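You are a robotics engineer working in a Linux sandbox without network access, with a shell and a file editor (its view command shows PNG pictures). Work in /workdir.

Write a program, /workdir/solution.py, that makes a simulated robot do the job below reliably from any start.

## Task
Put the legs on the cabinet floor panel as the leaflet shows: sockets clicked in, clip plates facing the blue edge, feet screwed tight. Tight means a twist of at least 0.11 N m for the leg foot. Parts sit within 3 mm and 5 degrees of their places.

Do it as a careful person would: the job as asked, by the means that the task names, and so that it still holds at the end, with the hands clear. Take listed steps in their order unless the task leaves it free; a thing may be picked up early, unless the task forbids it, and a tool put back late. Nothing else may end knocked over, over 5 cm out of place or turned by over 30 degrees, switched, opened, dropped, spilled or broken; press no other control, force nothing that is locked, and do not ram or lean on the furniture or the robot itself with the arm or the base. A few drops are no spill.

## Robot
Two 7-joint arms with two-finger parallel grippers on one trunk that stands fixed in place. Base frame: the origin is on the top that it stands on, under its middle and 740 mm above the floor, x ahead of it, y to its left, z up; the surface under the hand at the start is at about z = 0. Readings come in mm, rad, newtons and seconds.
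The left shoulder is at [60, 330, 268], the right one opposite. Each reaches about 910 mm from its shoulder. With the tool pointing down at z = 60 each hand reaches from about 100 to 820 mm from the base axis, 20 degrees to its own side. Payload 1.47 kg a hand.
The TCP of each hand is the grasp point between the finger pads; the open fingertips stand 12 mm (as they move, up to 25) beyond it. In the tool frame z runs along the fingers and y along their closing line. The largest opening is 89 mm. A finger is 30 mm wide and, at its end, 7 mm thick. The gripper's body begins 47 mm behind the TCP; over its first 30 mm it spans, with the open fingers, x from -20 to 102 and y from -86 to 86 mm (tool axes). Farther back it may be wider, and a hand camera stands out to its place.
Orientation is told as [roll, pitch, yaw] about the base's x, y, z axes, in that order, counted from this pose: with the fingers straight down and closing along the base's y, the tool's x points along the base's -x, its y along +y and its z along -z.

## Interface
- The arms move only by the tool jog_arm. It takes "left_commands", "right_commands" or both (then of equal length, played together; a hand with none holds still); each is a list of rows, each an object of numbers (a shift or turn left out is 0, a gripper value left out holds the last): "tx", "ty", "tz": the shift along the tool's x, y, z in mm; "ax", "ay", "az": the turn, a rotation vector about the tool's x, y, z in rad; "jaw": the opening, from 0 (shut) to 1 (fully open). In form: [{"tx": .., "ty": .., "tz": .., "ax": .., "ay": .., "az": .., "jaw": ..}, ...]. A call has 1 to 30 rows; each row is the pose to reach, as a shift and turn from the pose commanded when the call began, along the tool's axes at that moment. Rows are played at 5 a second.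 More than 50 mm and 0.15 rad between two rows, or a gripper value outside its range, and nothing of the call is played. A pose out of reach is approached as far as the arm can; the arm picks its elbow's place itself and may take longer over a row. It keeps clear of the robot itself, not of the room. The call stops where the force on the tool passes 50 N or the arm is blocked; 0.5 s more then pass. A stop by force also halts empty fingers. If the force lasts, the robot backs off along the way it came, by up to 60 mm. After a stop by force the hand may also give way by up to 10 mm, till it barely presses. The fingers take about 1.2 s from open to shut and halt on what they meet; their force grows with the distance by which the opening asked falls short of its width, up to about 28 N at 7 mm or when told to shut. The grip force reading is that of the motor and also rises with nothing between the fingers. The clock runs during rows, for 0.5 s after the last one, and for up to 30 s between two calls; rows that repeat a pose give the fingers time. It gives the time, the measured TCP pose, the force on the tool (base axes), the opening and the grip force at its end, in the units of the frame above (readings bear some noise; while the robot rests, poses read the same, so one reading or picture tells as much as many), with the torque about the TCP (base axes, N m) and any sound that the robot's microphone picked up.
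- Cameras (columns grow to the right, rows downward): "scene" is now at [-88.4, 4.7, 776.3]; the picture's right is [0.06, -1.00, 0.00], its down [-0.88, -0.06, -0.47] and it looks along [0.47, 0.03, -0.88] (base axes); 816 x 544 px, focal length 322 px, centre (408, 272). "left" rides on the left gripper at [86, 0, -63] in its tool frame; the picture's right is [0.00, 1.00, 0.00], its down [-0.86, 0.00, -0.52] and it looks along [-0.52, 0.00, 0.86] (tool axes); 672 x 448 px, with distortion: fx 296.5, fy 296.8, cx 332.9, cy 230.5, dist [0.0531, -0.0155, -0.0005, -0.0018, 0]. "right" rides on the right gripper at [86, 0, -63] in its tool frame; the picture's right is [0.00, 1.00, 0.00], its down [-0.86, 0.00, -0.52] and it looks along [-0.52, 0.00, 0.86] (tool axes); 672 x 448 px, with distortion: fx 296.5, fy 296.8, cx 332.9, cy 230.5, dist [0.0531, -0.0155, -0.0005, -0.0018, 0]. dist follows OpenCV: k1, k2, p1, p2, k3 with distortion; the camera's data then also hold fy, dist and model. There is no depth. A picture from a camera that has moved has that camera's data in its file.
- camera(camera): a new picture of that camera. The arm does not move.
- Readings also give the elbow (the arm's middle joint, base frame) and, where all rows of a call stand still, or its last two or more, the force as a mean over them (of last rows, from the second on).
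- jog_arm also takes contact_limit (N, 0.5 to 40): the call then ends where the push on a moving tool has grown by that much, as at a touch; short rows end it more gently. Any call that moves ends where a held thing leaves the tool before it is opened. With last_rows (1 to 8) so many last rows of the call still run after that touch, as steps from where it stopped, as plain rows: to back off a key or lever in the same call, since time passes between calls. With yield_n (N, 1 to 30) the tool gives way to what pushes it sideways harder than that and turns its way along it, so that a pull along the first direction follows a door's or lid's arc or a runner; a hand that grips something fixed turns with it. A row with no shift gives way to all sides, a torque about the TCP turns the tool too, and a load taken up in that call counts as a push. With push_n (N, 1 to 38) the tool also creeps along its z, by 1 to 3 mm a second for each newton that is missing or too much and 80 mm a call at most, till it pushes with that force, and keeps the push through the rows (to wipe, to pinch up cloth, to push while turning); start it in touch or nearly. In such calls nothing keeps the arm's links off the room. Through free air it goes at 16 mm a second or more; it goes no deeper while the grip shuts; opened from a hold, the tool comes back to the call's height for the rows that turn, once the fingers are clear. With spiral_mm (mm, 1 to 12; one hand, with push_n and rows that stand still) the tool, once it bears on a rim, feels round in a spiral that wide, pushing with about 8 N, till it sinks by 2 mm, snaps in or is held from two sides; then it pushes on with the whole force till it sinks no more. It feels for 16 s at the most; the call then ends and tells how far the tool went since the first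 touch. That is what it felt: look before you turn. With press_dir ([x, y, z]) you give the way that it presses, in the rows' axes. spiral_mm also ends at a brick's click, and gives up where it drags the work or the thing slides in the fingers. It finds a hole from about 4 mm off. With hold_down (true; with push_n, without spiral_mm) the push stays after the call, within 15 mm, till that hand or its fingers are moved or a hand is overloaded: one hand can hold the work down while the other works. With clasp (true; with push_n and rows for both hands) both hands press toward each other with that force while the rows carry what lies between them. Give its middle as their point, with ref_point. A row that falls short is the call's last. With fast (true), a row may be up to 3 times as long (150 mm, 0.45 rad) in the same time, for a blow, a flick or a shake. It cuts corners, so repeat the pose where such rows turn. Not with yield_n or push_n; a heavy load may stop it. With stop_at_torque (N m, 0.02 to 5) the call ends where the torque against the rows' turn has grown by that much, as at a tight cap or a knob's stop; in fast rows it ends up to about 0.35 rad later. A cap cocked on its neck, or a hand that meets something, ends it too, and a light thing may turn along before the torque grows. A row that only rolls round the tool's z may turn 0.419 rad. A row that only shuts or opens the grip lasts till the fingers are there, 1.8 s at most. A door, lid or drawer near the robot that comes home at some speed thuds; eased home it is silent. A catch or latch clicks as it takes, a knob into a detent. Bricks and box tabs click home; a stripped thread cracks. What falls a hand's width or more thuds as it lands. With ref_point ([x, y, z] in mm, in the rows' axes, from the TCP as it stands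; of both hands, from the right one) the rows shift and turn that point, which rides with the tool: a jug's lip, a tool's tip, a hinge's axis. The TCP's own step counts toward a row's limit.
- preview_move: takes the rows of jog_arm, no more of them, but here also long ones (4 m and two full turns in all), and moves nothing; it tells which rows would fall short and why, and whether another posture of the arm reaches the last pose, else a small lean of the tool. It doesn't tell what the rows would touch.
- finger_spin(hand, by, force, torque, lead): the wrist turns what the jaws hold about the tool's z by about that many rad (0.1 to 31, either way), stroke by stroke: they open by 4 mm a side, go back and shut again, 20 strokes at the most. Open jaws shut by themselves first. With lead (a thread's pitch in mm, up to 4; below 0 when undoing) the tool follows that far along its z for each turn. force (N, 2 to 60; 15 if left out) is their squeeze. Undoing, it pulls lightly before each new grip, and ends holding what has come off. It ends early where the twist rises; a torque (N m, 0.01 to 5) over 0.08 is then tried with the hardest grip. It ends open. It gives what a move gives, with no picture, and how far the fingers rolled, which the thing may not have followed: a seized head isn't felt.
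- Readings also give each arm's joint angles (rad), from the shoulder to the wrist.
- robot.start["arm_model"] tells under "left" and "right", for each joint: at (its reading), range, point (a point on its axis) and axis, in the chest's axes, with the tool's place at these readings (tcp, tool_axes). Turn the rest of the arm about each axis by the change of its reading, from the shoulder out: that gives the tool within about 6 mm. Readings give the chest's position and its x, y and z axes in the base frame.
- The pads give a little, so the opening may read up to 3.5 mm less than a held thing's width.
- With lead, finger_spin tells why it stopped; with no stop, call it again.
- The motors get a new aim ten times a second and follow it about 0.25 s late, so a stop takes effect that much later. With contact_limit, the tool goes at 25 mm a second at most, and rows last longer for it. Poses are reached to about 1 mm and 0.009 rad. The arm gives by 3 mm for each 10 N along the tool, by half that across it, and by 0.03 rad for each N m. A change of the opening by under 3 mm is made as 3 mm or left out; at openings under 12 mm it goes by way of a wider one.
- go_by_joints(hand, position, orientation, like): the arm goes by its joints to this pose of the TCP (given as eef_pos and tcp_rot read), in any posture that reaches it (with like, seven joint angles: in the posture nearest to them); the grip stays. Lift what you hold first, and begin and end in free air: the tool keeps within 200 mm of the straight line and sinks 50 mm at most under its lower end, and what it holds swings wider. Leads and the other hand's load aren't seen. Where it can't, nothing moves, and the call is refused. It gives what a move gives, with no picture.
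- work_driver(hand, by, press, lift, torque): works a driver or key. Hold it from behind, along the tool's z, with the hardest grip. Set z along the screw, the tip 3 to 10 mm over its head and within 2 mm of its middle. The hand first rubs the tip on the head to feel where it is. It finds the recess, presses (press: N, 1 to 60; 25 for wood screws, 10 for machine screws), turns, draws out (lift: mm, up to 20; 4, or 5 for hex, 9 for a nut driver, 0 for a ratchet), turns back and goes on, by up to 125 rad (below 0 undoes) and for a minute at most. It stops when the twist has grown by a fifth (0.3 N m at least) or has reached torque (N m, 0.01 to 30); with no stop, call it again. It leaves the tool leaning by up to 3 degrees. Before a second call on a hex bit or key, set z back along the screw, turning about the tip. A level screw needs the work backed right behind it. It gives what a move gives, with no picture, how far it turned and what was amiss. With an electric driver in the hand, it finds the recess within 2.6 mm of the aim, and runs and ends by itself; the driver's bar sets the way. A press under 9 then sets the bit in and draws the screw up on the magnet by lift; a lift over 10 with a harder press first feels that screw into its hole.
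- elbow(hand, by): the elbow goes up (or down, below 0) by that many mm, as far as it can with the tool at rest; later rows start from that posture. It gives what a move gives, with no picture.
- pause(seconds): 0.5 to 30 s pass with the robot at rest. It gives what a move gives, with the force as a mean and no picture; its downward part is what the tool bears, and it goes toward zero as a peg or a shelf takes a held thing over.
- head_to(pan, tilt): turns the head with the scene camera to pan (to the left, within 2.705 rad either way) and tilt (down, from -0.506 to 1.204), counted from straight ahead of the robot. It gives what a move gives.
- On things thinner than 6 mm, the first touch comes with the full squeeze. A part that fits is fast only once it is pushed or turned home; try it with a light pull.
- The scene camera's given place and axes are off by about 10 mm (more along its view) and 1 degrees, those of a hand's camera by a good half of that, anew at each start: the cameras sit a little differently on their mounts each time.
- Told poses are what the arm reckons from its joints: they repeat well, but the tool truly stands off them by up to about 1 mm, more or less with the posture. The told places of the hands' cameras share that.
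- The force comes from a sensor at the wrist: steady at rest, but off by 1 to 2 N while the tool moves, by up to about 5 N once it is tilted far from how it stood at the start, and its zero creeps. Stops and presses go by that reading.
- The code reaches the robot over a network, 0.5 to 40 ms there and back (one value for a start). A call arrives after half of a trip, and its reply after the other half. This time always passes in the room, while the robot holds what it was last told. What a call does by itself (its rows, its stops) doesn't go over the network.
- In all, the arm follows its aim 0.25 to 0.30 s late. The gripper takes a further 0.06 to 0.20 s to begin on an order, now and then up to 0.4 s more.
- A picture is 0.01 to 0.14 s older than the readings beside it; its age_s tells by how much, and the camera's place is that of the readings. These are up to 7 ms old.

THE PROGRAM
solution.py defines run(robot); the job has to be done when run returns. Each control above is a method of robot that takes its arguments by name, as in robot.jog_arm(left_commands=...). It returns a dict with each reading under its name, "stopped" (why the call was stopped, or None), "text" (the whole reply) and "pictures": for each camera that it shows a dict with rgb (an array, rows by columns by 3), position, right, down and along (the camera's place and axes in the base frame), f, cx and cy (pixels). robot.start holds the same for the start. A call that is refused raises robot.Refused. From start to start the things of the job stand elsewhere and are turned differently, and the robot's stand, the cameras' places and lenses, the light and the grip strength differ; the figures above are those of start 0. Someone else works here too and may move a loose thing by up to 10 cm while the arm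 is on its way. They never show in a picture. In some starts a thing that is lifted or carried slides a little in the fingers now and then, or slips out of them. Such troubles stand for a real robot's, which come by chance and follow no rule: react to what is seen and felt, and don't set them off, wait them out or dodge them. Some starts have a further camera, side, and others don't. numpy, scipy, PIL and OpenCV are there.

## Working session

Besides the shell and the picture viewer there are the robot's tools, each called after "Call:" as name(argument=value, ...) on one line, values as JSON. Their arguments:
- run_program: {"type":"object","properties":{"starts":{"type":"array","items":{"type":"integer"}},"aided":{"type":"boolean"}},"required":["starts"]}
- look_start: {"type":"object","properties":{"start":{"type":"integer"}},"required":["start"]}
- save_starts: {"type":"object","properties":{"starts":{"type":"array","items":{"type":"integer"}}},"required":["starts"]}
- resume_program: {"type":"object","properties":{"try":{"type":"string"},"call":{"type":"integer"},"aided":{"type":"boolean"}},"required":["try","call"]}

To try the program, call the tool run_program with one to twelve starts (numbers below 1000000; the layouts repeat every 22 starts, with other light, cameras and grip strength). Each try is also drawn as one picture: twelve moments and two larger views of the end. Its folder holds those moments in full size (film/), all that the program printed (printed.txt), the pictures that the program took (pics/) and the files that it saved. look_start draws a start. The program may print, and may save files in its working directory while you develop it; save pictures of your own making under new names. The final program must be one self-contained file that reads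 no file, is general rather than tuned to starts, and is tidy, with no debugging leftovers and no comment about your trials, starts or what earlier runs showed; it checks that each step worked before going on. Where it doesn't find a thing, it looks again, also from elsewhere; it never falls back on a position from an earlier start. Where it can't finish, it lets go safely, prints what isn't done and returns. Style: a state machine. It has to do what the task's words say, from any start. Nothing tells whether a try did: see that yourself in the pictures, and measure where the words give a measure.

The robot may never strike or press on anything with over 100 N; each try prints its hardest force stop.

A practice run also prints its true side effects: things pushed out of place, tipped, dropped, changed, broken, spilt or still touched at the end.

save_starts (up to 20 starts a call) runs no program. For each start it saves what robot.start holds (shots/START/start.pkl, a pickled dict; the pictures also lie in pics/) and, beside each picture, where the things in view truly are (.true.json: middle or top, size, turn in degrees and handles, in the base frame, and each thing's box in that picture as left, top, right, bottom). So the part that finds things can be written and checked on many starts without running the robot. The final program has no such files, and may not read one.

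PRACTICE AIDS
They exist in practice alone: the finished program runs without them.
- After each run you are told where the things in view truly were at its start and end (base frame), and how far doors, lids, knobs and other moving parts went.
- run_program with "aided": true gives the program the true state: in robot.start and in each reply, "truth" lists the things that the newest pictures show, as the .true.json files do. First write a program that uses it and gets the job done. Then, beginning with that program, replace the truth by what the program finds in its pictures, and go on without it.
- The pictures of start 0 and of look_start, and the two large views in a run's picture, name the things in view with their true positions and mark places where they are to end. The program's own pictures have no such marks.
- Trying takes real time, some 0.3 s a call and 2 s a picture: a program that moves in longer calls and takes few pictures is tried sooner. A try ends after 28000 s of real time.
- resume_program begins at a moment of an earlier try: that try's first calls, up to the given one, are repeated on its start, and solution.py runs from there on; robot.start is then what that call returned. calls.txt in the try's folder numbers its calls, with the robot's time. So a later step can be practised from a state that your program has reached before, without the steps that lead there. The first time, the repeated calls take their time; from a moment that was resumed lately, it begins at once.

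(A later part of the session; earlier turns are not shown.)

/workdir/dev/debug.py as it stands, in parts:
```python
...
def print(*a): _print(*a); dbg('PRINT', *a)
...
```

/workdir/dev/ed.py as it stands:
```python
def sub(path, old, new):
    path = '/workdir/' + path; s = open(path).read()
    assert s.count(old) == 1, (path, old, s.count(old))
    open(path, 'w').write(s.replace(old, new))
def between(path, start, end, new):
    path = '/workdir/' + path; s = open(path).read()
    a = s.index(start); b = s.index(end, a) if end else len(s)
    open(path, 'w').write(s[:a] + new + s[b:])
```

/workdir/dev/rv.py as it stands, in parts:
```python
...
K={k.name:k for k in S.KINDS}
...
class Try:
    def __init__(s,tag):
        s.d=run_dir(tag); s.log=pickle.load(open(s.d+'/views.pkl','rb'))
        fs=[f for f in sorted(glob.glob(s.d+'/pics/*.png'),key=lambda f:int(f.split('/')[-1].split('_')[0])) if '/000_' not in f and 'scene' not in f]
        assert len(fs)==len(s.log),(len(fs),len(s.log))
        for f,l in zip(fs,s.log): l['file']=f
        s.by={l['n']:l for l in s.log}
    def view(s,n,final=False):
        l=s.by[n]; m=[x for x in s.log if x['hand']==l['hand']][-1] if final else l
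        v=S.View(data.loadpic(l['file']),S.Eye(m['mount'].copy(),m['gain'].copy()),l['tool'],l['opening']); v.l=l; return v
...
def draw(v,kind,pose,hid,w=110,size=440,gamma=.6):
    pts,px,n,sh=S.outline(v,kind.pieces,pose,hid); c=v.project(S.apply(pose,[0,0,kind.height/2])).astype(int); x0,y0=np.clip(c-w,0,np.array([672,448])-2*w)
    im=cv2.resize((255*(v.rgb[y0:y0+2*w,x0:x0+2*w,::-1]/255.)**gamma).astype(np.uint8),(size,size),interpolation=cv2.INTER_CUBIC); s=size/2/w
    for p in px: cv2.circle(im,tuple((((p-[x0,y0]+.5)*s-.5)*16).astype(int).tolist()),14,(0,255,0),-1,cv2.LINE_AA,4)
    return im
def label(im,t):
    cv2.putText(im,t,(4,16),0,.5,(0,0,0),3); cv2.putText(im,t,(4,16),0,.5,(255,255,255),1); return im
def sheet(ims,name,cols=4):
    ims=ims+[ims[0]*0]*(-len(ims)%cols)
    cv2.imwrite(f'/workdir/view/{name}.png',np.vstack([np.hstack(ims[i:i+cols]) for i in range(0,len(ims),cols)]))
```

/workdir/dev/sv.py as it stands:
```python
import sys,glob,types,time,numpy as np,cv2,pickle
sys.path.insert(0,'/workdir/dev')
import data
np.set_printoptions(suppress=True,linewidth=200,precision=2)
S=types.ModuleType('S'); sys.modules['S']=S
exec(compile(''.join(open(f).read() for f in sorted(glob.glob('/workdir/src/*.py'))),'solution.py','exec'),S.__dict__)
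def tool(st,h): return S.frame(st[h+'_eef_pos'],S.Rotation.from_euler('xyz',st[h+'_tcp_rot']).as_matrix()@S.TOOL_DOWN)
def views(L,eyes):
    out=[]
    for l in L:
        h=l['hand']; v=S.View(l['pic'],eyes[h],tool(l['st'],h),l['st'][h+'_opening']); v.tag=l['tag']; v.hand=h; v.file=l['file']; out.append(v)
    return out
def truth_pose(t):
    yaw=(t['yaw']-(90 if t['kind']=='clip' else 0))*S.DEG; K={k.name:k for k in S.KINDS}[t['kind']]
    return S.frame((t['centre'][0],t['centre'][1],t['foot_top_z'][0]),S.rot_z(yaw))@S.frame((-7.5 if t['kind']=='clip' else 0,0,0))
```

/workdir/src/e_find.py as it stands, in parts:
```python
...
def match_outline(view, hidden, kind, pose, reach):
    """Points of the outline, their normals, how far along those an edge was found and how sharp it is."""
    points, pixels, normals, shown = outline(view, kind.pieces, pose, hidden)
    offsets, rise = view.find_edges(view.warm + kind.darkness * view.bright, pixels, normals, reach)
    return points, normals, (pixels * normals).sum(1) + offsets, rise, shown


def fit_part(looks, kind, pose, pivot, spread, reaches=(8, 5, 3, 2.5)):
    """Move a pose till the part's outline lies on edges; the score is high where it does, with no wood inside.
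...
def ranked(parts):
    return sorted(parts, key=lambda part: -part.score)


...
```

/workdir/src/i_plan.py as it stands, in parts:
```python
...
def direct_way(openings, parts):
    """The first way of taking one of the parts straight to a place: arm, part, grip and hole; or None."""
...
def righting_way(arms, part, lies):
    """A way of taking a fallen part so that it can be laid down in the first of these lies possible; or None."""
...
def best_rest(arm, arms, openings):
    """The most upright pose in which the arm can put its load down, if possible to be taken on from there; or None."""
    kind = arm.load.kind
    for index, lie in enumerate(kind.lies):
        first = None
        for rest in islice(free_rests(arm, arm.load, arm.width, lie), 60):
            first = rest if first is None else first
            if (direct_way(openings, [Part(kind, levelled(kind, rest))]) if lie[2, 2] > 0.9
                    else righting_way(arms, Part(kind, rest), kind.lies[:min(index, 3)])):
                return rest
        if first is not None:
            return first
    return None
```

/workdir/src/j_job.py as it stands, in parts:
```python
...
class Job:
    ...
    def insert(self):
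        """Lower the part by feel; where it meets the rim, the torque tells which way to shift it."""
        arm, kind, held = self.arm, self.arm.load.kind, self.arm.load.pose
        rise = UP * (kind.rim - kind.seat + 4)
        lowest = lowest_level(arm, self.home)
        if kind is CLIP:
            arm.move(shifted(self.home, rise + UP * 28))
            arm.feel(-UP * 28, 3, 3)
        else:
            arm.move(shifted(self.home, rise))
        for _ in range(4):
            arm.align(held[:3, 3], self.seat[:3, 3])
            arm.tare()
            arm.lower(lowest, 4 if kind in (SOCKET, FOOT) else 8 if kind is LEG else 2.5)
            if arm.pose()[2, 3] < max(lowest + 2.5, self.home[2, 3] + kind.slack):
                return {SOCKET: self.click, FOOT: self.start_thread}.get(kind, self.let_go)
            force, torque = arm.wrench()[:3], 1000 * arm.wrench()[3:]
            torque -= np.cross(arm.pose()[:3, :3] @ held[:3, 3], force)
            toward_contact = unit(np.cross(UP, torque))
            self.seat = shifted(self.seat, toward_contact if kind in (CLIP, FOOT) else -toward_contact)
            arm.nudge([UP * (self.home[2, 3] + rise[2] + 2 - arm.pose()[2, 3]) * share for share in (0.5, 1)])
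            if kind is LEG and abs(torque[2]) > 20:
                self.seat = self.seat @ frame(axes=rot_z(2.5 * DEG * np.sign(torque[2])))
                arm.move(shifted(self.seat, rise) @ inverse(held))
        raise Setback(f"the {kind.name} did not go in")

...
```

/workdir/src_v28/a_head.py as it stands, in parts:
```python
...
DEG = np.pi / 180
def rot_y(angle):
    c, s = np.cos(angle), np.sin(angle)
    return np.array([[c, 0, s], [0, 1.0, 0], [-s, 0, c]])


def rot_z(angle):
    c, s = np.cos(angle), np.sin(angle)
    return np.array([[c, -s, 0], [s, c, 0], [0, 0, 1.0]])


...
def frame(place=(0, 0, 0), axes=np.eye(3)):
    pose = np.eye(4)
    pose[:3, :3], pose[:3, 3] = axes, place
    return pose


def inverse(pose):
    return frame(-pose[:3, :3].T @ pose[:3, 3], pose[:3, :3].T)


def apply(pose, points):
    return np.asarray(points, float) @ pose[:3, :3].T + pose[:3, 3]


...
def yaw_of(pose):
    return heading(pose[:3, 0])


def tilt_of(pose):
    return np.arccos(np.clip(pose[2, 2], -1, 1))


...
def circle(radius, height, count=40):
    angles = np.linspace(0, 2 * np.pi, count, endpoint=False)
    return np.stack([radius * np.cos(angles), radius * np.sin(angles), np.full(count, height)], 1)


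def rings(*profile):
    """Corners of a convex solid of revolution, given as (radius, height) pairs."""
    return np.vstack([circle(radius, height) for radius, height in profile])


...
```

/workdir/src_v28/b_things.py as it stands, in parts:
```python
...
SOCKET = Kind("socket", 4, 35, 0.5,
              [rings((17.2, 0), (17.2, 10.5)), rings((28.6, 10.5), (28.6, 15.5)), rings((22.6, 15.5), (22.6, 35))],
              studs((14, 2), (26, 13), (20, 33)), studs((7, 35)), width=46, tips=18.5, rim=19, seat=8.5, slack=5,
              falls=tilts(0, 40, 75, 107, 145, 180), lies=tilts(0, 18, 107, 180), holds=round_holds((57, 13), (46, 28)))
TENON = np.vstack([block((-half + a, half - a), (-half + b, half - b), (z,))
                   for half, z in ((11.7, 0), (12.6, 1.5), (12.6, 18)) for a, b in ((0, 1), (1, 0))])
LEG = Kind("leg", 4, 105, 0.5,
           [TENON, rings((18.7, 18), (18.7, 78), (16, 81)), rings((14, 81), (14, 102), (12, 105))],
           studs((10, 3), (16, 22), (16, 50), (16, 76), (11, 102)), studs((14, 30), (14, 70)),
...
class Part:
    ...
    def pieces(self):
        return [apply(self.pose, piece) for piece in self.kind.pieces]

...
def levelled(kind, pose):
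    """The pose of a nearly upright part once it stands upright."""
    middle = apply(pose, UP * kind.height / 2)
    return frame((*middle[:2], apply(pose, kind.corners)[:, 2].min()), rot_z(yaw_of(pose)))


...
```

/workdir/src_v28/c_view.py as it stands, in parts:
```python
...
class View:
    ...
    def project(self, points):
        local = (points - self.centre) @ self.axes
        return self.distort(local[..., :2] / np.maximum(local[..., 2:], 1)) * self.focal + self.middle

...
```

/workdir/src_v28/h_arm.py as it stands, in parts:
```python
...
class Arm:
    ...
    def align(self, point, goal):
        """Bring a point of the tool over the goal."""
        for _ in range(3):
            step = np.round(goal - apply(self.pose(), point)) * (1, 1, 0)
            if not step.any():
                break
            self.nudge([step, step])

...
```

```bash
cd /workdir; sed -n '364,447p' runs/028_start11/debug.txt | cut -c1-135 | grep -v " look$\|loose"
```

```text
== aim cpu117
   289 t495 l jog1  [311.0 158.4 179.6] [0.0 -29.5 156.0] F[0.7 -0.1 -0.6] T[0.00 0.09 0.02] op45.6  
   290 t497 l go_  [230.2 226.4 178.6] [-0.2 -29.5 100.0] F[0.2 -0.3 -1.5] T[0.06 0.11 -0.07] op45.6  
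   291 t502 l jog4 cont8 [175.6 299.1 139.6] [-0.1 -29.8 100.6] F[0.2 0.1 -1.8] T[0.03 0.12 -0.06] op45.6  
  load socket s0.43 in tool [9.81, -0.36, 47.46] ax[-27.8, -0.1] yaw-81.1 moved [-0.7, 3.7, -1.3] [0.5, 0.1, 0.0]
  panel [-0.38, -0.63, 0.52] -0.11
== insert cpu118
   293 t505 l jog3 cont8 [176.7 295.2 69.5] [-0.1 -29.0 100.1] F[-0.1 -0.0 -1.5] T[0.02 0.08 -0.08] op45.6  
   294 t507 l jog17 cont4 [176.9 294.7 63.8] [-0.1 -29.0 100.1] F[0.2 0.3 0.6] T[0.01 0.03 0.00] op45.6 stopped in row 9 (left hand): t
   295 t508 l jog3  [177.1 294.5 63.7] [0.1 -29.3 100.0] F[-1.6 3.1 11.3] T[0.13 0.22 -0.03] op45.6  
   296 t509 l jog2  [177.0 294.4 68.7] [-0.1 -29.0 100.1] F[0.4 0.4 -0.4] T[-0.03 0.05 0.01] op45.6  
   297 t510 l jog2  [176.7 295.8 68.8] [-0.1 -29.0 100.1] F[0.0 0.3 -0.4] T[-0.01 -0.01 -0.02] op45.6  
   298 t512 l jog16 cont4 [176.9 295.5 63.6] [-0.1 -29.0 100.1] F[0.5 -0.2 1.3] T[0.00 0.06 0.04] op45.6 stopped in row 7 (left hand): 
   299 t513 l jog3  [177.1 295.4 63.6] [0.1 -29.3 100.0] F[-1.6 3.0 11.8] T[0.05 0.18 0.00] op45.6  
   300 t514 l jog2  [176.9 295.5 68.8] [-0.1 -29.0 100.1] F[0.3 -0.3 0.5] T[0.00 0.02 0.03] op45.6  
   301 t515 l jog2  [176.5 296.8 68.6] [-0.1 -29.0 100.1] F[0.0 -0.6 0.3] T[0.06 0.00 0.00] op45.6  
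   302 t516 l jog2  [177.6 297.2 68.7] [-0.1 -29.0 100.1] F[-0.4 -0.4 -0.1] T[0.06 -0.04 -0.02] op45.6  
   303 t518 l jog16 cont4 [178.0 297.2 63.7] [-0.1 -29.0 100.1] F[0.8 0.6 1.7] T[-0.09 0.08 0.05] op45.6 stopped in row 8 (left hand): 
   304 t520 l jog3  [178.2 297.0 63.7] [0.1 -29.3 99.9] F[-1.1 3.6 12.5] T[-0.02 0.26 0.04] op45.6  
   305 t520 l jog2  [177.7 297.0 68.6] [-0.1 -29.0 100.1] F[0.1 0.4 0.4] T[-0.09 0.00 0.00] op45.6  
   306 t521 l jog2  [177.6 297.9 68.9] [-0.1 -29.0 100.1] F[0.2 0.5 0.5] T[-0.10 0.02 0.02] op45.6  
   307 t524 l jog16 cont4 [177.7 298.1 63.5] [-0.2 -29.0 100.1] F[0.5 -0.3 0.5] T[0.09 0.06 0.03] op45.6 stopped in row 8 (left hand): 
   308 t525 l jog3  [177.9 298.0 63.5] [0.1 -29.3 100.0] F[-1.3 2.8 11.4] T[0.18 0.22 0.02] op45.6  
   309 t526 l jog2  [177.8 297.9 68.4] [-0.2 -29.0 100.2] F[0.4 -0.6 -0.2] T[0.09 0.04 0.00] op45.6  
PRINT Setback: the socket did not go in
== recover cpu118
   310 t527 l jog6  [177.5 298.2 158.6] [-0.1 -29.0 100.1] F[0.2 -0.6 -0.4] T[0.09 0.03 0.00] op45.6  
== aim cpu118
   311 t529 l jog1 cont8 [177.5 295.3 140.4] [-0.1 -29.0 100.6] F[0.0 -0.3 -0.1] T[0.04 -0.01 -0.01] op45.6  
  load socket s0.64 in tool [9.61, -0.02, 47.62] ax[-27.9, -0.1] yaw-81.1 moved [-0.4, 0.2, -0.0] [-0.0, -0.0, -0.0]
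  panel [-0.33, -0.64, 0.12] -0.08
== insert cpu118
   313 t532 l jog3 cont8 [177.5 294.7 69.8] [-0.1 -29.0 100.7] F[0.3 -0.1 0.0] T[0.01 0.04 0.02] op45.6  
   314 t535 l jog17 cont4 [177.4 294.9 63.5] [-0.1 -29.0 100.7] F[0.3 0.0 0.7] T[0.03 0.02 0.01] op45.6 stopped in row 9 (left hand): t
   315 t536 l jog3  [177.7 294.7 63.4] [0.2 -29.3 100.4] F[-1.1 2.8 11.6] T[0.12 0.21 -0.01] op45.6  
   316 t537 l jog2  [177.3 294.7 68.0] [-0.1 -29.0 100.6] F[-0.1 0.0 -0.2] T[0.01 -0.02 -0.02] op45.6  
   317 t538 l jog2  [177.2 295.7 69.1] [-0.1 -29.0 100.7] F[-0.1 -0.2 0.1] T[0.01 0.00 -0.02] op45.6  
   318 t540 l jog17 cont4 [177.0 295.8 63.4] [-0.1 -29.0 100.7] F[0.1 0.1 0.8] T[0.02 -0.01 0.01] op45.6 stopped in row 8 (left hand): 
   319 t541 l jog3  [177.3 295.6 63.4] [0.2 -29.3 100.4] F[-1.7 3.3 11.4] T[0.09 0.16 -0.02] op45.6  
   320 t542 l jog2  [177.2 295.5 68.6] [-0.1 -29.0 100.6] F[-0.2 -0.1 0.0] T[0.03 -0.05 0.00] op45.6  
   321 t543 l jog2  [177.8 297.1 68.6] [-0.1 -29.0 100.7] F[0.2 0.1 0.1] T[-0.02 0.01 0.03] op45.6  
   322 t544 l jog2  [178.3 296.0 68.5] [-0.1 -29.0 100.7] F[0.5 -0.3 -0.2] T[0.05 0.05 0.05] op45.6  
   323 t545 l jog2  [177.9 296.9 68.4] [-0.1 -29.0 100.7] F[-0.1 -0.3 0.1] T[0.05 -0.04 0.00] op45.6  
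   324 t547 l jog16 cont4 [177.9 297.0 63.4] [-0.1 -29.0 100.7] F[0.1 0.7 0.6] T[-0.05 0.01 0.00] op45.6 stopped in row 8 (left hand): 
   325 t548 l jog3  [178.1 296.8 63.4] [0.2 -29.3 100.5] F[-1.9 3.7 11.5] T[0.03 0.18 -0.03] op45.6  
   326 t549 l jog2  [178.2 296.7 68.6] [-0.1 -29.0 100.7] F[0.1 0.2 -0.6] T[0.01 0.03 0.01] op45.6  
   327 t550 l jog2  [177.9 297.6 68.5] [-0.1 -29.0 100.7] F[0.4 0.3 -0.3] T[-0.03 0.07 0.03] op45.6  
   328 t552 l jog16 cont4 [177.9 297.7 63.5] [-0.1 -29.0 100.6] F[-0.4 -0.2 0.7] T[0.02 -0.05 -0.02] op45.6 stopped in row 7 (left hand
   329 t553 l jog3  [178.1 297.5 63.5] [0.0 -29.3 100.6] F[-2.8 2.6 11.7] T[0.16 0.02 -0.01] op45.6  
   330 t554 l jog2  [178.0 297.7 68.0] [-0.1 -29.0 100.7] F[-0.1 0.1 0.1] T[-0.01 -0.02 -0.02] op45.6  
PRINT Setback: the socket did not go in
== recover cpu118
   331 t556 l jog6  [178.4 297.2 158.5] [-0.2 -29.3 100.6] F[-0.3 -0.1 0.1] T[0.01 -0.04 -0.03] op45.6  
== aim cpu118
   332 t557 l jog1 cont8 [177.7 295.3 139.9] [-0.2 -29.3 100.0] F[-0.4 -0.1 0.0] T[0.02 -0.06 -0.03] op45.6  
  load socket s0.66 in tool [9.15, 0.05, 47.8] ax[-28.0, -0.1] yaw-81.1 moved [-0.2, 0.5, 0.1] [-0.1, -0.0, -0.0]
  panel [-0.66, -0.15, 0.03] -0.0
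== insert cpu118
   334 t560 l jog3 cont8 [176.4 294.5 69.3] [-0.2 -29.0 100.1] F[-0.6 -0.2 0.0] T[0.04 -0.09 -0.04] op45.6  
   335 t563 l jog17 cont4 [176.0 294.8 63.5] [-0.2 -29.0 100.1] F[0.5 0.2 1.6] T[-0.08 0.05 0.03] op45.6 stopped in row 9 (left hand): 
   336 t564 l jog3  [176.5 294.4 63.4] [0.4 -29.5 99.7] F[-1.0 3.1 12.0] T[0.02 0.25 0.02] op45.6  
   337 t565 l jog2  [176.1 294.3 68.0] [0.1 -29.2 99.9] F[0.4 0.1 0.0] T[-0.02 0.06 0.03] op45.6  
   338 t566 l jog2  [176.9 295.6 67.8] [0.1 -29.2 99.9] F[0.5 0.4 0.1] T[-0.07 0.06 0.04] op45.6  
   339 t567 l jog2  [178.0 296.0 67.8] [0.1 -29.2 99.9] F[0.6 0.5 -0.1] T[-0.07 0.08 0.05] op45.6  
   340 t568 l jog2  [177.2 294.5 68.7] [0.1 -29.2 99.9] F[0.5 0.1 -0.3] T[0.01 0.08 0.04] op45.6  
   341 t570 l jog16 cont4 [177.3 294.4 63.2] [0.1 -29.2 99.9] F[0.1 0.0 0.9] T[-0.01 -0.03 -0.02] op45.6 stopped in row 8 (left hand): 
   342 t571 l jog3  [177.5 294.2 63.2] [0.4 -29.5 99.7] F[-1.4 3.0 11.9] T[0.06 0.14 -0.07] op45.6  
   343 t572 l jog2  [177.2 293.9 68.6] [0.0 -29.1 100.0] F[-0.4 -0.5 0.5] T[0.02 -0.08 -0.05] op45.6  
   344 t573 l jog2  [176.9 297.3 68.5] [0.1 -29.2 99.9] F[-0.2 0.2 0.2] T[-0.05 -0.04 -0.02] op45.6  
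   345 t574 l jog2  [178.4 296.4 68.2] [0.1 -29.2 99.9] F[-0.2 0.0 0.3] T[-0.04 -0.04 -0.01] op45.6  
   346 t575 l jog2  [177.3 296.2 68.2] [0.1 -29.2 99.9] F[-0.3 0.1 0.3] T[-0.04 -0.05 -0.02] op45.6  
   347 t577 l jog16 cont4 [177.4 296.1 63.4] [0.1 -29.2 99.9] F[0.1 0.4 0.9] T[-0.03 0.02 0.00] op45.6 stopped in row 8 (left hand): th
   348 t578 l jog3  [177.6 295.9 63.4] [0.4 -29.5 99.7] F[-1.4 3.5 11.6] T[0.06 0.20 -0.02] op45.6  
   349 t579 l jog2  [176.5 296.0 68.1] [0.1 -29.2 100.0] F[0.2 0.0 0.2] T[-0.01 0.02 0.01] op45.6  
   350 t580 l jog2  [177.6 297.7 67.9] [0.1 -29.2 99.9] F[0.1 0.1 0.4] T[-0.06 0.01 0.00] op45.6  
   351 t582 l jog16 cont4 [177.9 297.1 63.1] [0.1 -29.2 99.9] F[0.4 -0.2 0.4] T[0.07 0.02 0.01] op45.6 stopped in row 7 (left hand): th
   352 t583 l jog3  [178.1 297.0 63.1] [0.2 -29.5 99.9] F[-2.2 2.4 11.1] T[0.21 0.16 0.00] op45.6  
   353 t584 l jog2  [178.1 297.3 68.0] [0.1 -29.2 99.9] F[0.3 -0.2 -0.4] T[0.07 0.05 0.02] op45.6  
PRINT Setback: the socket did not go in
== recover cpu118
   354 t586 l jog6  [177.5 297.7 157.9] [0.1 -29.2 99.9] F[-0.3 -0.2 -0.4] T[0.06 -0.04 -0.03] op45.6  
```

```bash
cd /workdir/dev; cat > t61.py <<'E'
from rv import *
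T=Try(sys.argv[1]); ims=[]
ns=[l['n'] for l in T.log]
for n in map(int,sys.argv[2:]):
    v=T.view(n); nxt=T.log[ns.index(n)+1]; ld=nxt['load'] or v.l['load']
    ims.append(label(draw(v,K[ld[0]],v.tool@ld[1],v.fingers,w=130,size=520),f'{n}'))
sheet(ims,'a',3)
E
python3 t61.py 028_start11 288 292 312
```

```text
(no output)
```

View /workdir/view/a.png

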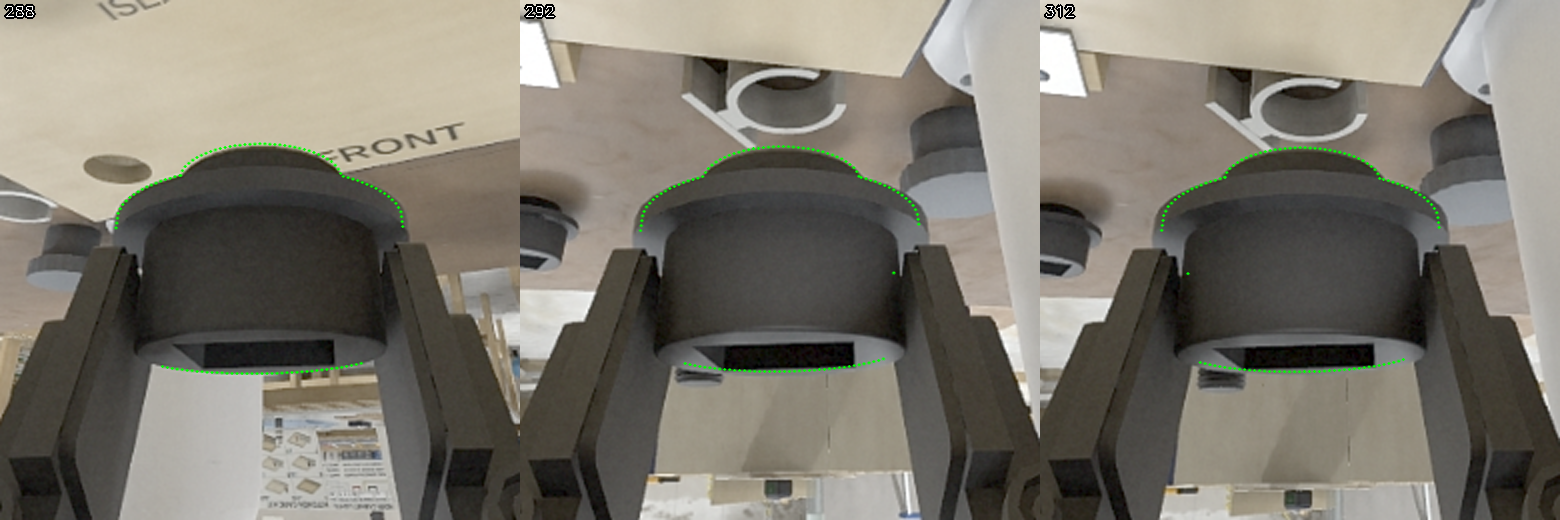

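```bash
cd /workdir/dev; cat > t62.py <<'E'
from rv import *
T=Try(sys.argv[1]); ims=[]
for n in map(int,sys.argv[2:]):
    v=T.view(n); ld=v.l['load']; kind=K[ld[0]]; base=T.by[int(sys.argv[2])]['load'][1]; pose=v.tool@base; looks=[(v,v.fingers)]
    pivot=v.tool@S.frame((0,0,14),S.rot_y(np.arctan2(base[0,2],base[2,2]))); F=[]
    for a in range(-20,21,5):
        p=pivot@S.frame(axes=S.rot_y(a*S.DEG))@S.inverse(pivot)@pose
        f=S.fit_part(looks,kind,p,pivot,(3,1,4,0,0.02,0),(24,16,8,4,2.5)); F.append(f); h=S.inverse(v.tool)@f.pose
        print(n,a,round(float(f.score),2),h[:3,3].round(1),round(np.arctan2(h[0,2],-h[2,2])/S.DEG,1))
    ims.append(label(draw(v,kind,S.ranked(F)[0].pose,v.fingers,w=130,size=400),f'{n}'))
sheet(ims,'a',3)
E
python3 t62.py 028_start11 288 292; sed -n '352,358p' ../runs/028_start11/debug.txt | cut -c1-100; ls ../runs/028_start11
```

```text
288 -20 0.39 [-2.6  0.5 57.6] -11.4
288 -15 0.42 [ 3.   0.4 53. ] -16.5
288 -10 0.48 [ 6.1  0.  49.9] -20.9
288 -5 0.72 [ 8.8 -0.2 48.2] -26.3
288 0 0.75 [11.3 -0.4 45.5] -29.0
288 5 0.6 [14.1 -0.4 42.4] -32.5
288 10 0.38 [17.8 -0.  38.2] -37.4
288 15 0.38 [21.7  0.1 35.6] -44.6
288 20 0.13 [27.3  1.  27.8] -50.1
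292 -20 0.35 [-6.  -0.4 62.7] -11.9
292 -15 0.34 [-0.8 -0.4 58.3] -16.9
292 -10 0.43 [ 3.2 -0.4 54.4] -21.9
292 -5 0.62 [ 7.  -0.3 50.3] -26.5
292 0 0.61 [ 9.9 -0.2 47.3] -29.2
292 5 0.55 [14.3 -0.1 42.2] -34.2
292 10 0.47 [16.7  0.1 38.9] -37.5
292 15 0.35 [19.8 -0.1 37.6] -44.2
292 20 0.11 [22.  -0.4 36.7] -49.6
== pick cpu117 left socket [266.6, 177.4, 19.0] hole 0 lean 30 room 17 op 60
   279 t481 l jog1  [232.3 146.3 176.5] [-0.1 -14.7 41.2] F[-1.0 1.4 -2.2] T[-0.33 0.15 0.17] op60.0
   280 t484 l go_  [323.4 152.9 150.7] [0.2 -30.0 156.2] F[-1.1 2.8 -1.0] T[-0.57 0.04 0.22] op60.0 
   281 look
   282 t488 l jog3 cont8 [289.4 166.8 87.6] [-0.2 -30.3 155.6] F[-0.8 2.4 -0.8] T[-0.53 0.07 0.20] o
   283 look
   284 t488 l jog1  [289.3 167.0 88.6] [-0.1 -29.6 156.1] F[-1.4 2.6 -0.9] T[-0.55 0.00 0.19] op60.0
calls.txt
debug.txt
film
film.png
pics
printed.txt
solution.py
views.pkl
```

```bash
cd /workdir/dev; cat > t63.py <<'E'
from rv import *
T=Try(sys.argv[1]); ims=[]; base=T.by[int(sys.argv[2])]['load'][1]
for n in map(int,sys.argv[2:]):
    v=T.view(n); kind=K[v.l['load'][0]]; pose=v.tool@base
    pts,normals,found,rise,sh=S.match_outline(v,v.fingers,kind,pose,6); px=v.project(S.apply(pose,pts)); f=px+normals*(found-(px*normals).sum(1))[:,None]
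    c=v.project(S.apply(pose,[0,0,kind.height/2])).astype(int); w=90; x0,y0=c-w; s=4
    E=v.warm+kind.darkness*v.bright
    for im in (v.rgb[...,::-1], np.repeat(np.clip(E*300+30,0,255)[...,None],3,2).astype(np.uint8)):
        im=cv2.resize(im[y0:y0+2*w,x0:x0+2*w],None,fx=s,fy=s,interpolation=cv2.INTER_CUBIC)
        for P,col in((px,(0,255,0)),(f,(0,0,255))):
            for p in P: cv2.circle(im,tuple((((p-[x0,y0]+.5)*s-.5)*16).astype(int).tolist()),18,col,-1,cv2.LINE_AA,4)
        ims.append(label(im[100:660],str(n)))
sheet(ims,'a',2)
E
python3 t63.py 028_start11 288 292
```

```text
(no output)
```

View /workdir/view/a.png

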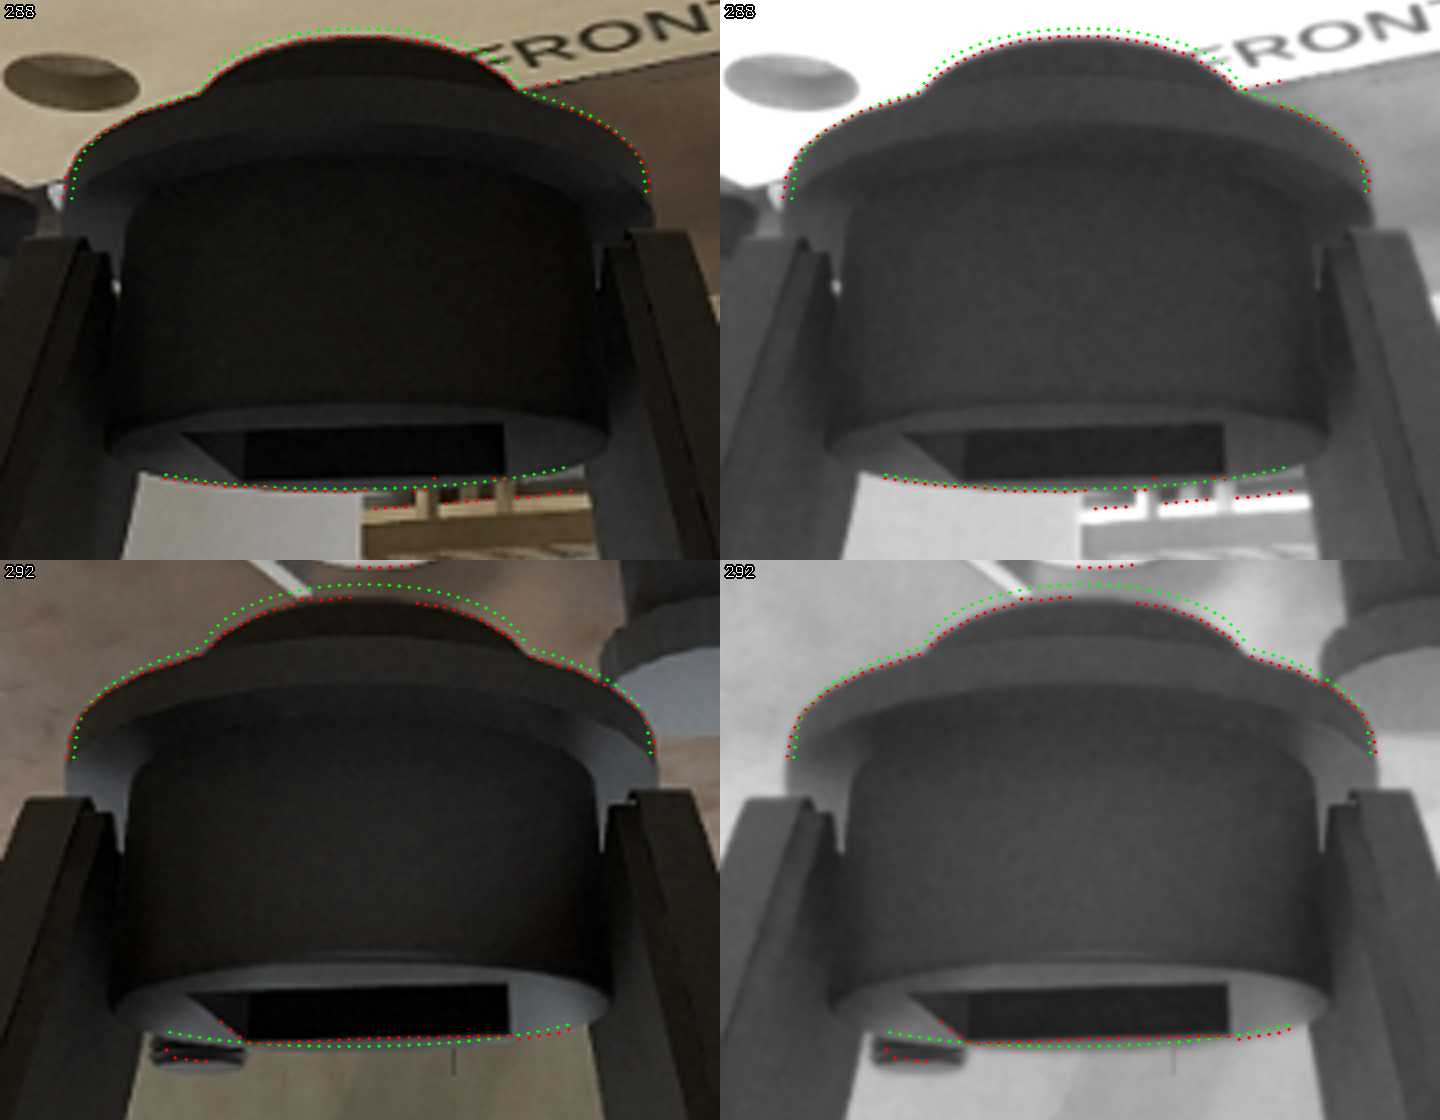

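```bash
cd /workdir/dev; cat > t64.py <<'E'
from rv import *
import os
D=[]
for d in sorted(glob.glob('/workdir/runs/02[3-8]_*')):
    if not os.path.exists(d+'/views.pkl'): continue
    try: T=Try(d.split('/')[-1])
    except AssertionError: continue
    for l in T.log:
        if l['load'] and l['load'][0]=='socket' and l['state']=='pick':
            h=l['load'][1]; lean=np.degrees(np.arctan2(h[0,2],-h[2,2]))
            if -50<lean<-15: D.append((d.split('/')[-1],T.view(l['n']),h,lean))
print(len(D))
def kind(r0,z1,zf=10.5):
    k=S.replace(S.SOCKET,pieces=[S.rings((r0,0),(17.2,z1),(17.2,zf))]+S.SOCKET.pieces[1:]); return k
for r0,z1 in ((17.2,1),(16.7,1),(16.2,1),(15.7,1.5),(15.2,2),(14.2,3),(16.2,3),(15.2,4),(16.2,10)):
    k=kind(r0,z1); out=[]
    for tag,v,h,lean in D:
        pivot=v.tool@S.frame((0,0,14),S.rot_y(np.arctan2(h[0,2],h[2,2])))
        f=S.fit_part([(v,v.fingers)],k,v.tool@h,pivot,(3,1,4,0,0.08,0),(8,4,2.5,2.5)); m=S.inverse(v.tool@h)@f.pose
        out.append((f.score,np.linalg.norm(m[:2,3]),m[2,3],S.tilt_of(m)/S.DEG))
    print(r0,z1,np.mean(out,0).round(2),np.array(out)[:,0].round(2))
E
python3 t64.py
```

```text
16
17.2 1 [ 0.79  1.22 -0.29  0.57] [0.82 0.75 0.77 0.78 0.74 0.77 0.76 0.82 0.77 0.82 0.78 0.76 0.7  0.89 0.8  0.86]
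16.7 1 [ 0.88  0.86 -0.2   0.5 ] [0.88 0.86 0.85 0.95 0.95 0.84 0.87 0.91 0.86 0.89 0.86 0.82 0.86 0.89 0.92 0.9 ]
16.2 1 [ 0.94  0.61 -0.06  0.62] [1.   0.91 0.98 0.99 0.99 0.85 0.94 0.99 0.89 1.   0.97 0.88 0.92 0.91 0.99 0.92]
15.7 1.5 [0.95 0.82 0.17 1.07] [1.   0.9  0.99 0.99 1.   0.85 0.93 0.99 0.9  1.   0.98 0.9  0.94 0.92 1.   0.94]
15.2 2 [0.94 1.27 0.3  1.38] [1.   0.88 0.99 0.99 1.   0.84 0.92 0.98 0.87 1.   0.98 0.9  0.94 0.9  1.   0.95]
14.2 3 [0.83 1.75 0.36 1.5 ] [0.99 0.75 0.79 0.79 0.78 0.77 0.9  0.94 0.77 0.99 0.81 0.72 0.69 0.85 0.84 0.91]
16.2 3 [ 0.94  0.59 -0.04  0.68] [0.99 0.9  0.98 0.99 0.99 0.83 0.94 0.99 0.9  1.   0.97 0.88 0.93 0.9  0.99 0.91]
15.2 4 [0.93 1.28 0.3  1.37] [0.99 0.84 0.99 0.99 1.   0.79 0.92 0.98 0.84 1.   0.98 0.85 0.93 0.85 1.   0.91]
16.2 10 [ 0.93  0.6  -0.05  0.68] [0.99 0.9  0.98 0.99 0.99 0.82 0.94 0.99 0.89 1.   0.97 0.88 0.93 0.81 0.99 0.83]
```

```bash
cd /workdir; python3 - <<'E'
import sys; sys.path.insert(0,'dev')
from ed import *
sub('src/b_things.py','''              [rings((17.2, 0), (17.2, 10.5)), rings((28.6, 10.5), (28.6, 15.5)), rings((22.6, 15.5), (22.6, 35))],''',
'''              [rings((16.1, 0), (17.2, 2), (17.2, 10.5)), rings((28.6, 10.5), (28.6, 15.5)),
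               rings((22.6, 15.5), (22.6, 35))],''')
E
cd dev; cat > t65.py <<'E'
from rv import *
import os
from collections import defaultdict
G=defaultdict(list)
for d in sorted(glob.glob('/workdir/runs/02[3-8]_*')):
    if not os.path.exists(d+'/views.pkl'): continue
    try: T=Try(d.split('/')[-1])
    except AssertionError: continue
    for l in T.log:
        if l['load'] and l['state']=='pick':
            h=l['load'][1]; lean=np.degrees(np.arctan2(h[0,2],-h[2,2])); key=(l['load'][0],int(round(lean/10)*10))
            if len(G[key])<8: G[key].append((T.view(l['n']),h))
ims=[]
for key in sorted(G):
    k=K[key[0]]; out=[]
    for v,h in G[key]:
        pivot=v.tool@S.frame((0,0,14),S.rot_y(np.arctan2(h[0,2],h[2,2])))
        f=S.ranked(S.fit_part([(v,v.fingers)],k,v.tool@h@S.frame(axes=S.rot_z(a*S.DEG)),pivot,(3,1,4,0,0.08,{'leg':.3,'clip':.05}.get(k.name,0)),(8,4,2.5,2.5)) for a in (range(0,90,18) if k is S.LEG else (0,)))[0]; m=S.inverse(h)@S.inverse(v.tool)@f.pose; d=(S.inverse(v.tool)@f.pose)[:3,3]-h[:3,3]
        out.append((f.score,*d,S.tilt_of(m)/S.DEG))
    print(key,len(out),np.median(out,0).round(2))
    if abs(key[1])<=40 and k is not S.SOCKET: ims.append(label(draw(v,k,f.pose,v.fingers,w=130,size=400),str(key)))
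sheet(ims,'a',4)
E
python3 t65.py
```

```text
('clip', -30) 4 [ 0.73  0.69  0.23 -1.36  0.72]
('clip', -20) 3 [ 0.63 -0.18  0.82  0.8   0.72]
('clip', 0) 8 [ 0.67 -0.36  0.05  1.11  0.32]
('clip', 20) 3 [ 0.68 -0.5   0.37  1.09  0.54]
('clip', 50) 2 [ 0.37  0.17 -0.09 -0.84  0.98]
('clip', 60) 1 [ 0.41 -2.06  0.22  1.45  2.21]
('foot', -30) 2 [ 0.72 -0.61  0.06  0.22  0.1 ]
('foot', -20) 8 [ 0.74 -0.22 -0.48  0.11  0.19]
('foot', 0) 8 [ 0.89 -0.13 -0.28  0.06  0.22]
('foot', 30) 1 [ 0.87  0.05 -0.05 -0.15  0.05]
('foot', 60) 1 [ 0.65  0.48  0.66 -0.19  0.33]
('leg', -30) 8 [ 0.69  0.3   0.27 -1.33  3.33]
('leg', -20) 8 [ 0.75  0.07  0.02 -1.43  2.26]
('leg', 0) 8 [ 0.97  0.24  0.33 -0.43  0.71]
('leg', 50) 1 [ 0.88 -0.08 -0.24 -1.32  0.14]
('leg', 60) 1 [ 0.97  3.24 -0.01  1.2   1.91]
('socket', -110) 4 [ 0.95  1.1   0.15 -0.05  1.72]
('socket', -90) 1 [ 0.93 -0.53 -0.08 -0.04  2.94]
('socket', -50) 2 [ 0.92 -0.33  0.38  0.33  2.05]
('socket', -30) 4 [ 0.89  0.19 -0.18 -0.04  0.92]
('socket', -20) 8 [0.99 0.12 0.25 0.13 0.48]
('socket', 0) 8 [ 0.97 -0.02 -0.1   0.31  0.82]
('socket', 10) 1 [ 0.86 -0.14 -0.17 -0.36  1.  ]
('socket', 80) 4 [ 0.94  0.43 -0.24 -0.82  1.32]
('socket', 160) 3 [ 0.87 -0.64  0.33 -0.1   1.4 ]
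('socket', 170) 2 [ 0.83 -0.33  0.17 -0.29  0.27]
```

View /workdir/view/a.png

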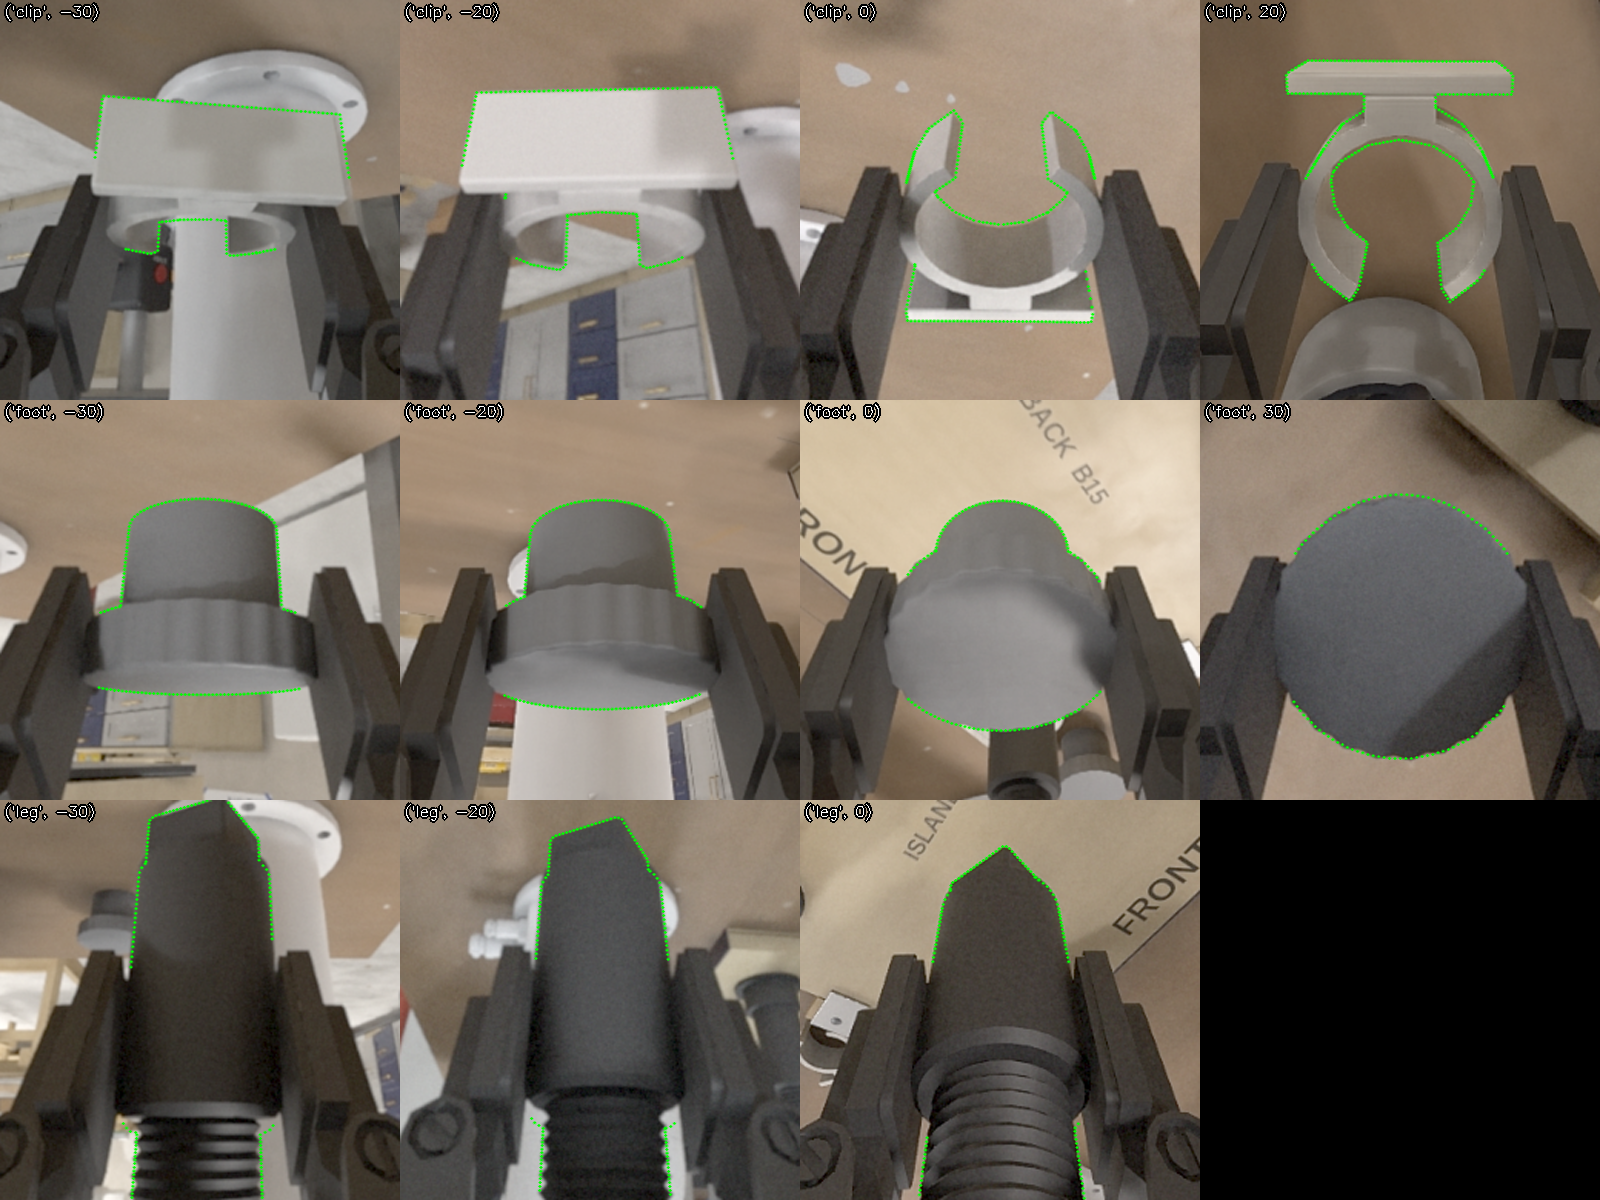

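```bash
cd /workdir/dev; cat > t66.py <<'E'
from rv import *
import os
from collections import defaultdict
G=defaultdict(list)
for d in sorted(glob.glob('/workdir/runs/02[3-8]_*')):
    if not os.path.exists(d+'/views.pkl'): continue
    try: T=Try(d.split('/')[-1])
    except AssertionError: continue
    for l in T.log:
        if l['load'] and l['state']=='pick' and l['load'][0]=='leg':
            h=l['load'][1]; lean=np.degrees(np.arctan2(h[0,2],-h[2,2])); key=int(round(lean/10)*10)
            if len(G[key])<8 and key<=0:
                v=T.view(l['n']); pivot=v.tool@S.frame((0,0,14),S.rot_y(np.arctan2(h[0,2],h[2,2])))
                f=S.ranked(S.fit_part([(v,v.fingers)],S.LEG,v.tool@h@S.frame(axes=S.rot_z(a*S.DEG)),pivot,(.5,1,.4,0,0.004,.3),(6,4,2.5,2.5)) for a in range(0,90,18))[0]
                G[key].append((v,h@S.frame(axes=S.rot_z(S.yaw_of(S.inverse(v.tool@h)@f.pose))),pivot))
def kind(sh,rt,rb=18.7,zb=18):
    return S.replace(S.LEG,pieces=[S.TENON,S.rings((rb,zb),*[(r or rb,z) for r,z in sh]),S.rings((rt,sh[-1][1]),(rt,102),(12,105))])
for name,k in (('old',S.LEG),('78',kind([(0,78)],14)),('78/13.4',kind([(0,78)],13.4)),('80/13.4',kind([(0,80)],13.4)),('76/13.4',kind([(0,76)],13.4)),('78/13',kind([(0,78)],13)),('78/13.4/19',kind([(0,78)],13.4,19)),('78/13.4/18.4',kind([(0,78)],13.4,18.4)),('zb19',kind([(0,78)],13.4,18.7,19.5))):
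    line=name.ljust(14)
    for key in sorted(G):
        out=[]
        for v,h,pivot in G[key]:
            f=S.fit_part([(v,v.fingers)],k,v.tool@h,pivot,(3,1,4,0,0.08,.3),(8,4,2.5,2.5)); m=S.inverse(h)@S.inverse(v.tool)@f.pose; d=(S.inverse(v.tool)@f.pose)[:3,3]-h[:3,3]
            out.append((f.score,d[0],d[2],S.tilt_of(m)/S.DEG))
        line+=f'{key}: {np.median(out,0).round(2)}  '
    print(line)
E
python3 t66.py
```

```text
old           -30: [ 0.68  0.45 -0.94  3.69]  -20: [ 0.76  0.23 -1.54  1.79]  0: [ 0.95  0.34 -0.43  0.88]  50: nan  60: nan  
78            -30: [ 0.7   0.54 -0.92  4.02]  -20: [ 0.78  0.35 -1.22  2.54]  0: [ 0.94  0.5  -0.88  1.19]  50: nan  60: nan  
78/13.4       -30: [ 0.76 -0.14 -1.24  1.27]  -20: [ 0.81  0.01 -0.88  0.61]  0: [ 0.99 -0.15 -0.17  1.25]  50: nan  60: nan  
80/13.4       -30: [ 0.72 -0.85  0.24  0.9 ]  -20: [ 0.77 -0.81  1.08  1.09]  0: [ 0.97 -0.39  0.2   1.44]  50: nan  60: nan  
76/13.4       -30: [ 0.71  0.36 -1.89  1.73]  -20: [ 0.78  0.34 -1.8   1.08]  0: [ 0.95  0.07 -0.58  1.04]  50: nan  60: nan  
78/13         -30: [ 0.79 -0.25 -1.41  0.26]  -20: [ 0.83 -0.06 -0.74  0.48]  0: [ 0.97 -0.48 -0.28  2.43]  50: nan  60: nan  
78/13.4/19    -30: [ 0.76 -0.15 -1.29  2.  ]  -20: [ 0.8  -0.08 -0.51  1.48]  0: [ 0.97 -0.96  1.18  1.33]  50: nan  60: nan  
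78/13.4/18.4  -30: [ 0.72 -0.13 -1.31  1.2 ]  -20: [ 0.77 -0.07 -1.12  0.93]  0: [ 0.98  0.81 -1.44  1.15]  50: nan  60: nan  
zb19          -30: [ 0.73 -0.17 -1.23  1.36]  -20: [ 0.78  0.11 -0.86  0.46]  0: [ 0.96 -0.13 -0.14  1.24]  50: nan  60: nan  
numpy/_core/fromnumeric.py:3860: RuntimeWarning: Mean of empty slice.
  return _methods._mean(a, axis=axis, dtype=dtype,
numpy/_core/_methods.py:144: RuntimeWarning: invalid value encountered in scalar divide
  ret = ret.dtype.type(ret / rcount)
```

```bash
cd /workdir; python3 - <<'E'
import sys; sys.path.insert(0,'dev')
from ed import *
sub('src/b_things.py','''[TENON, rings((18.7, 18), (18.7, 78), (16, 81)), rings((14, 81), (14, 102), (12, 105))],''',
'''[TENON, rings((18.7, 18), (18.7, 78.5)), rings((13.4, 78.5), (13.4, 102), (12, 105))],''')
sub('src/j_job.py','''        for _ in range(4):
            arm.align(held[:3, 3], self.seat[:3, 3])''','''        for _ in range(6):
            arm.align(held[:3, 3], self.seat[:3, 3])''')
sub('src/i_plan.py','''            if (direct_way(openings, [Part(kind, levelled(kind, rest))]) if lie[2, 2] > 0.9
                    else righting_way(arms, Part(kind, rest), kind.lies[:min(index, 3)])):
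                return rest
''','''            rolled = (Part(kind, frame(rest[:3, 3], rot_z(angle * DEG) @ rest[:3, :3])) for angle in (-12, 12))
            if (direct_way(openings, [Part(kind, levelled(kind, rest))]) if lie[2, 2] > 0.9
                    else all(righting_way(arms, part, kind.lies[:min(index, 3)]) for part in rolled)):
                return rest
''')
E
cat dev/t55.py; cat dev/t17.py
```

```text
from t54 import *
for s in map(int,sys.argv[1:]): trial(s%22,S.KINDS[s%4],s)
from t14 import *
def why(arm,pose,opening,skip=(),load=None):
    q=S.posture(arm.hand,pose)
    if q is None: return 'noIK'
    other=S.parked_balls('left' if arm.hand=='right' else 'right')
    A,H=S.arm_balls(arm.hand,q),S.placed(pose,S.hand_balls(opening))
    return f"p{pose[:3,3].round()} q7 {q[6]:.1f} hand {arm.hand_gaps([pose],opening,skip,load)[0]:.0f} arm {(arm.room.gaps(A[9:,:3])-A[9:,3]).min():.0f} other {S.ball_gap(np.vstack([H,A]),other):.0f} self {S.ball_gap(H,A[:10]):.0f}"
old=S.Arm.travel
def travel(self,goal):
    try: old(self,goal)
    except S.Setback:
        start,op=self.pose(),self.opening(); print(' start',why(self,start,op,load=self.load)); print(' goal',why(self,goal,op,load=self.load))
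        raise
S.Arm.travel=travel
if __name__=='__main__':
    for k in [int(a) for a in sys.argv[1:]]: sim(k)
```

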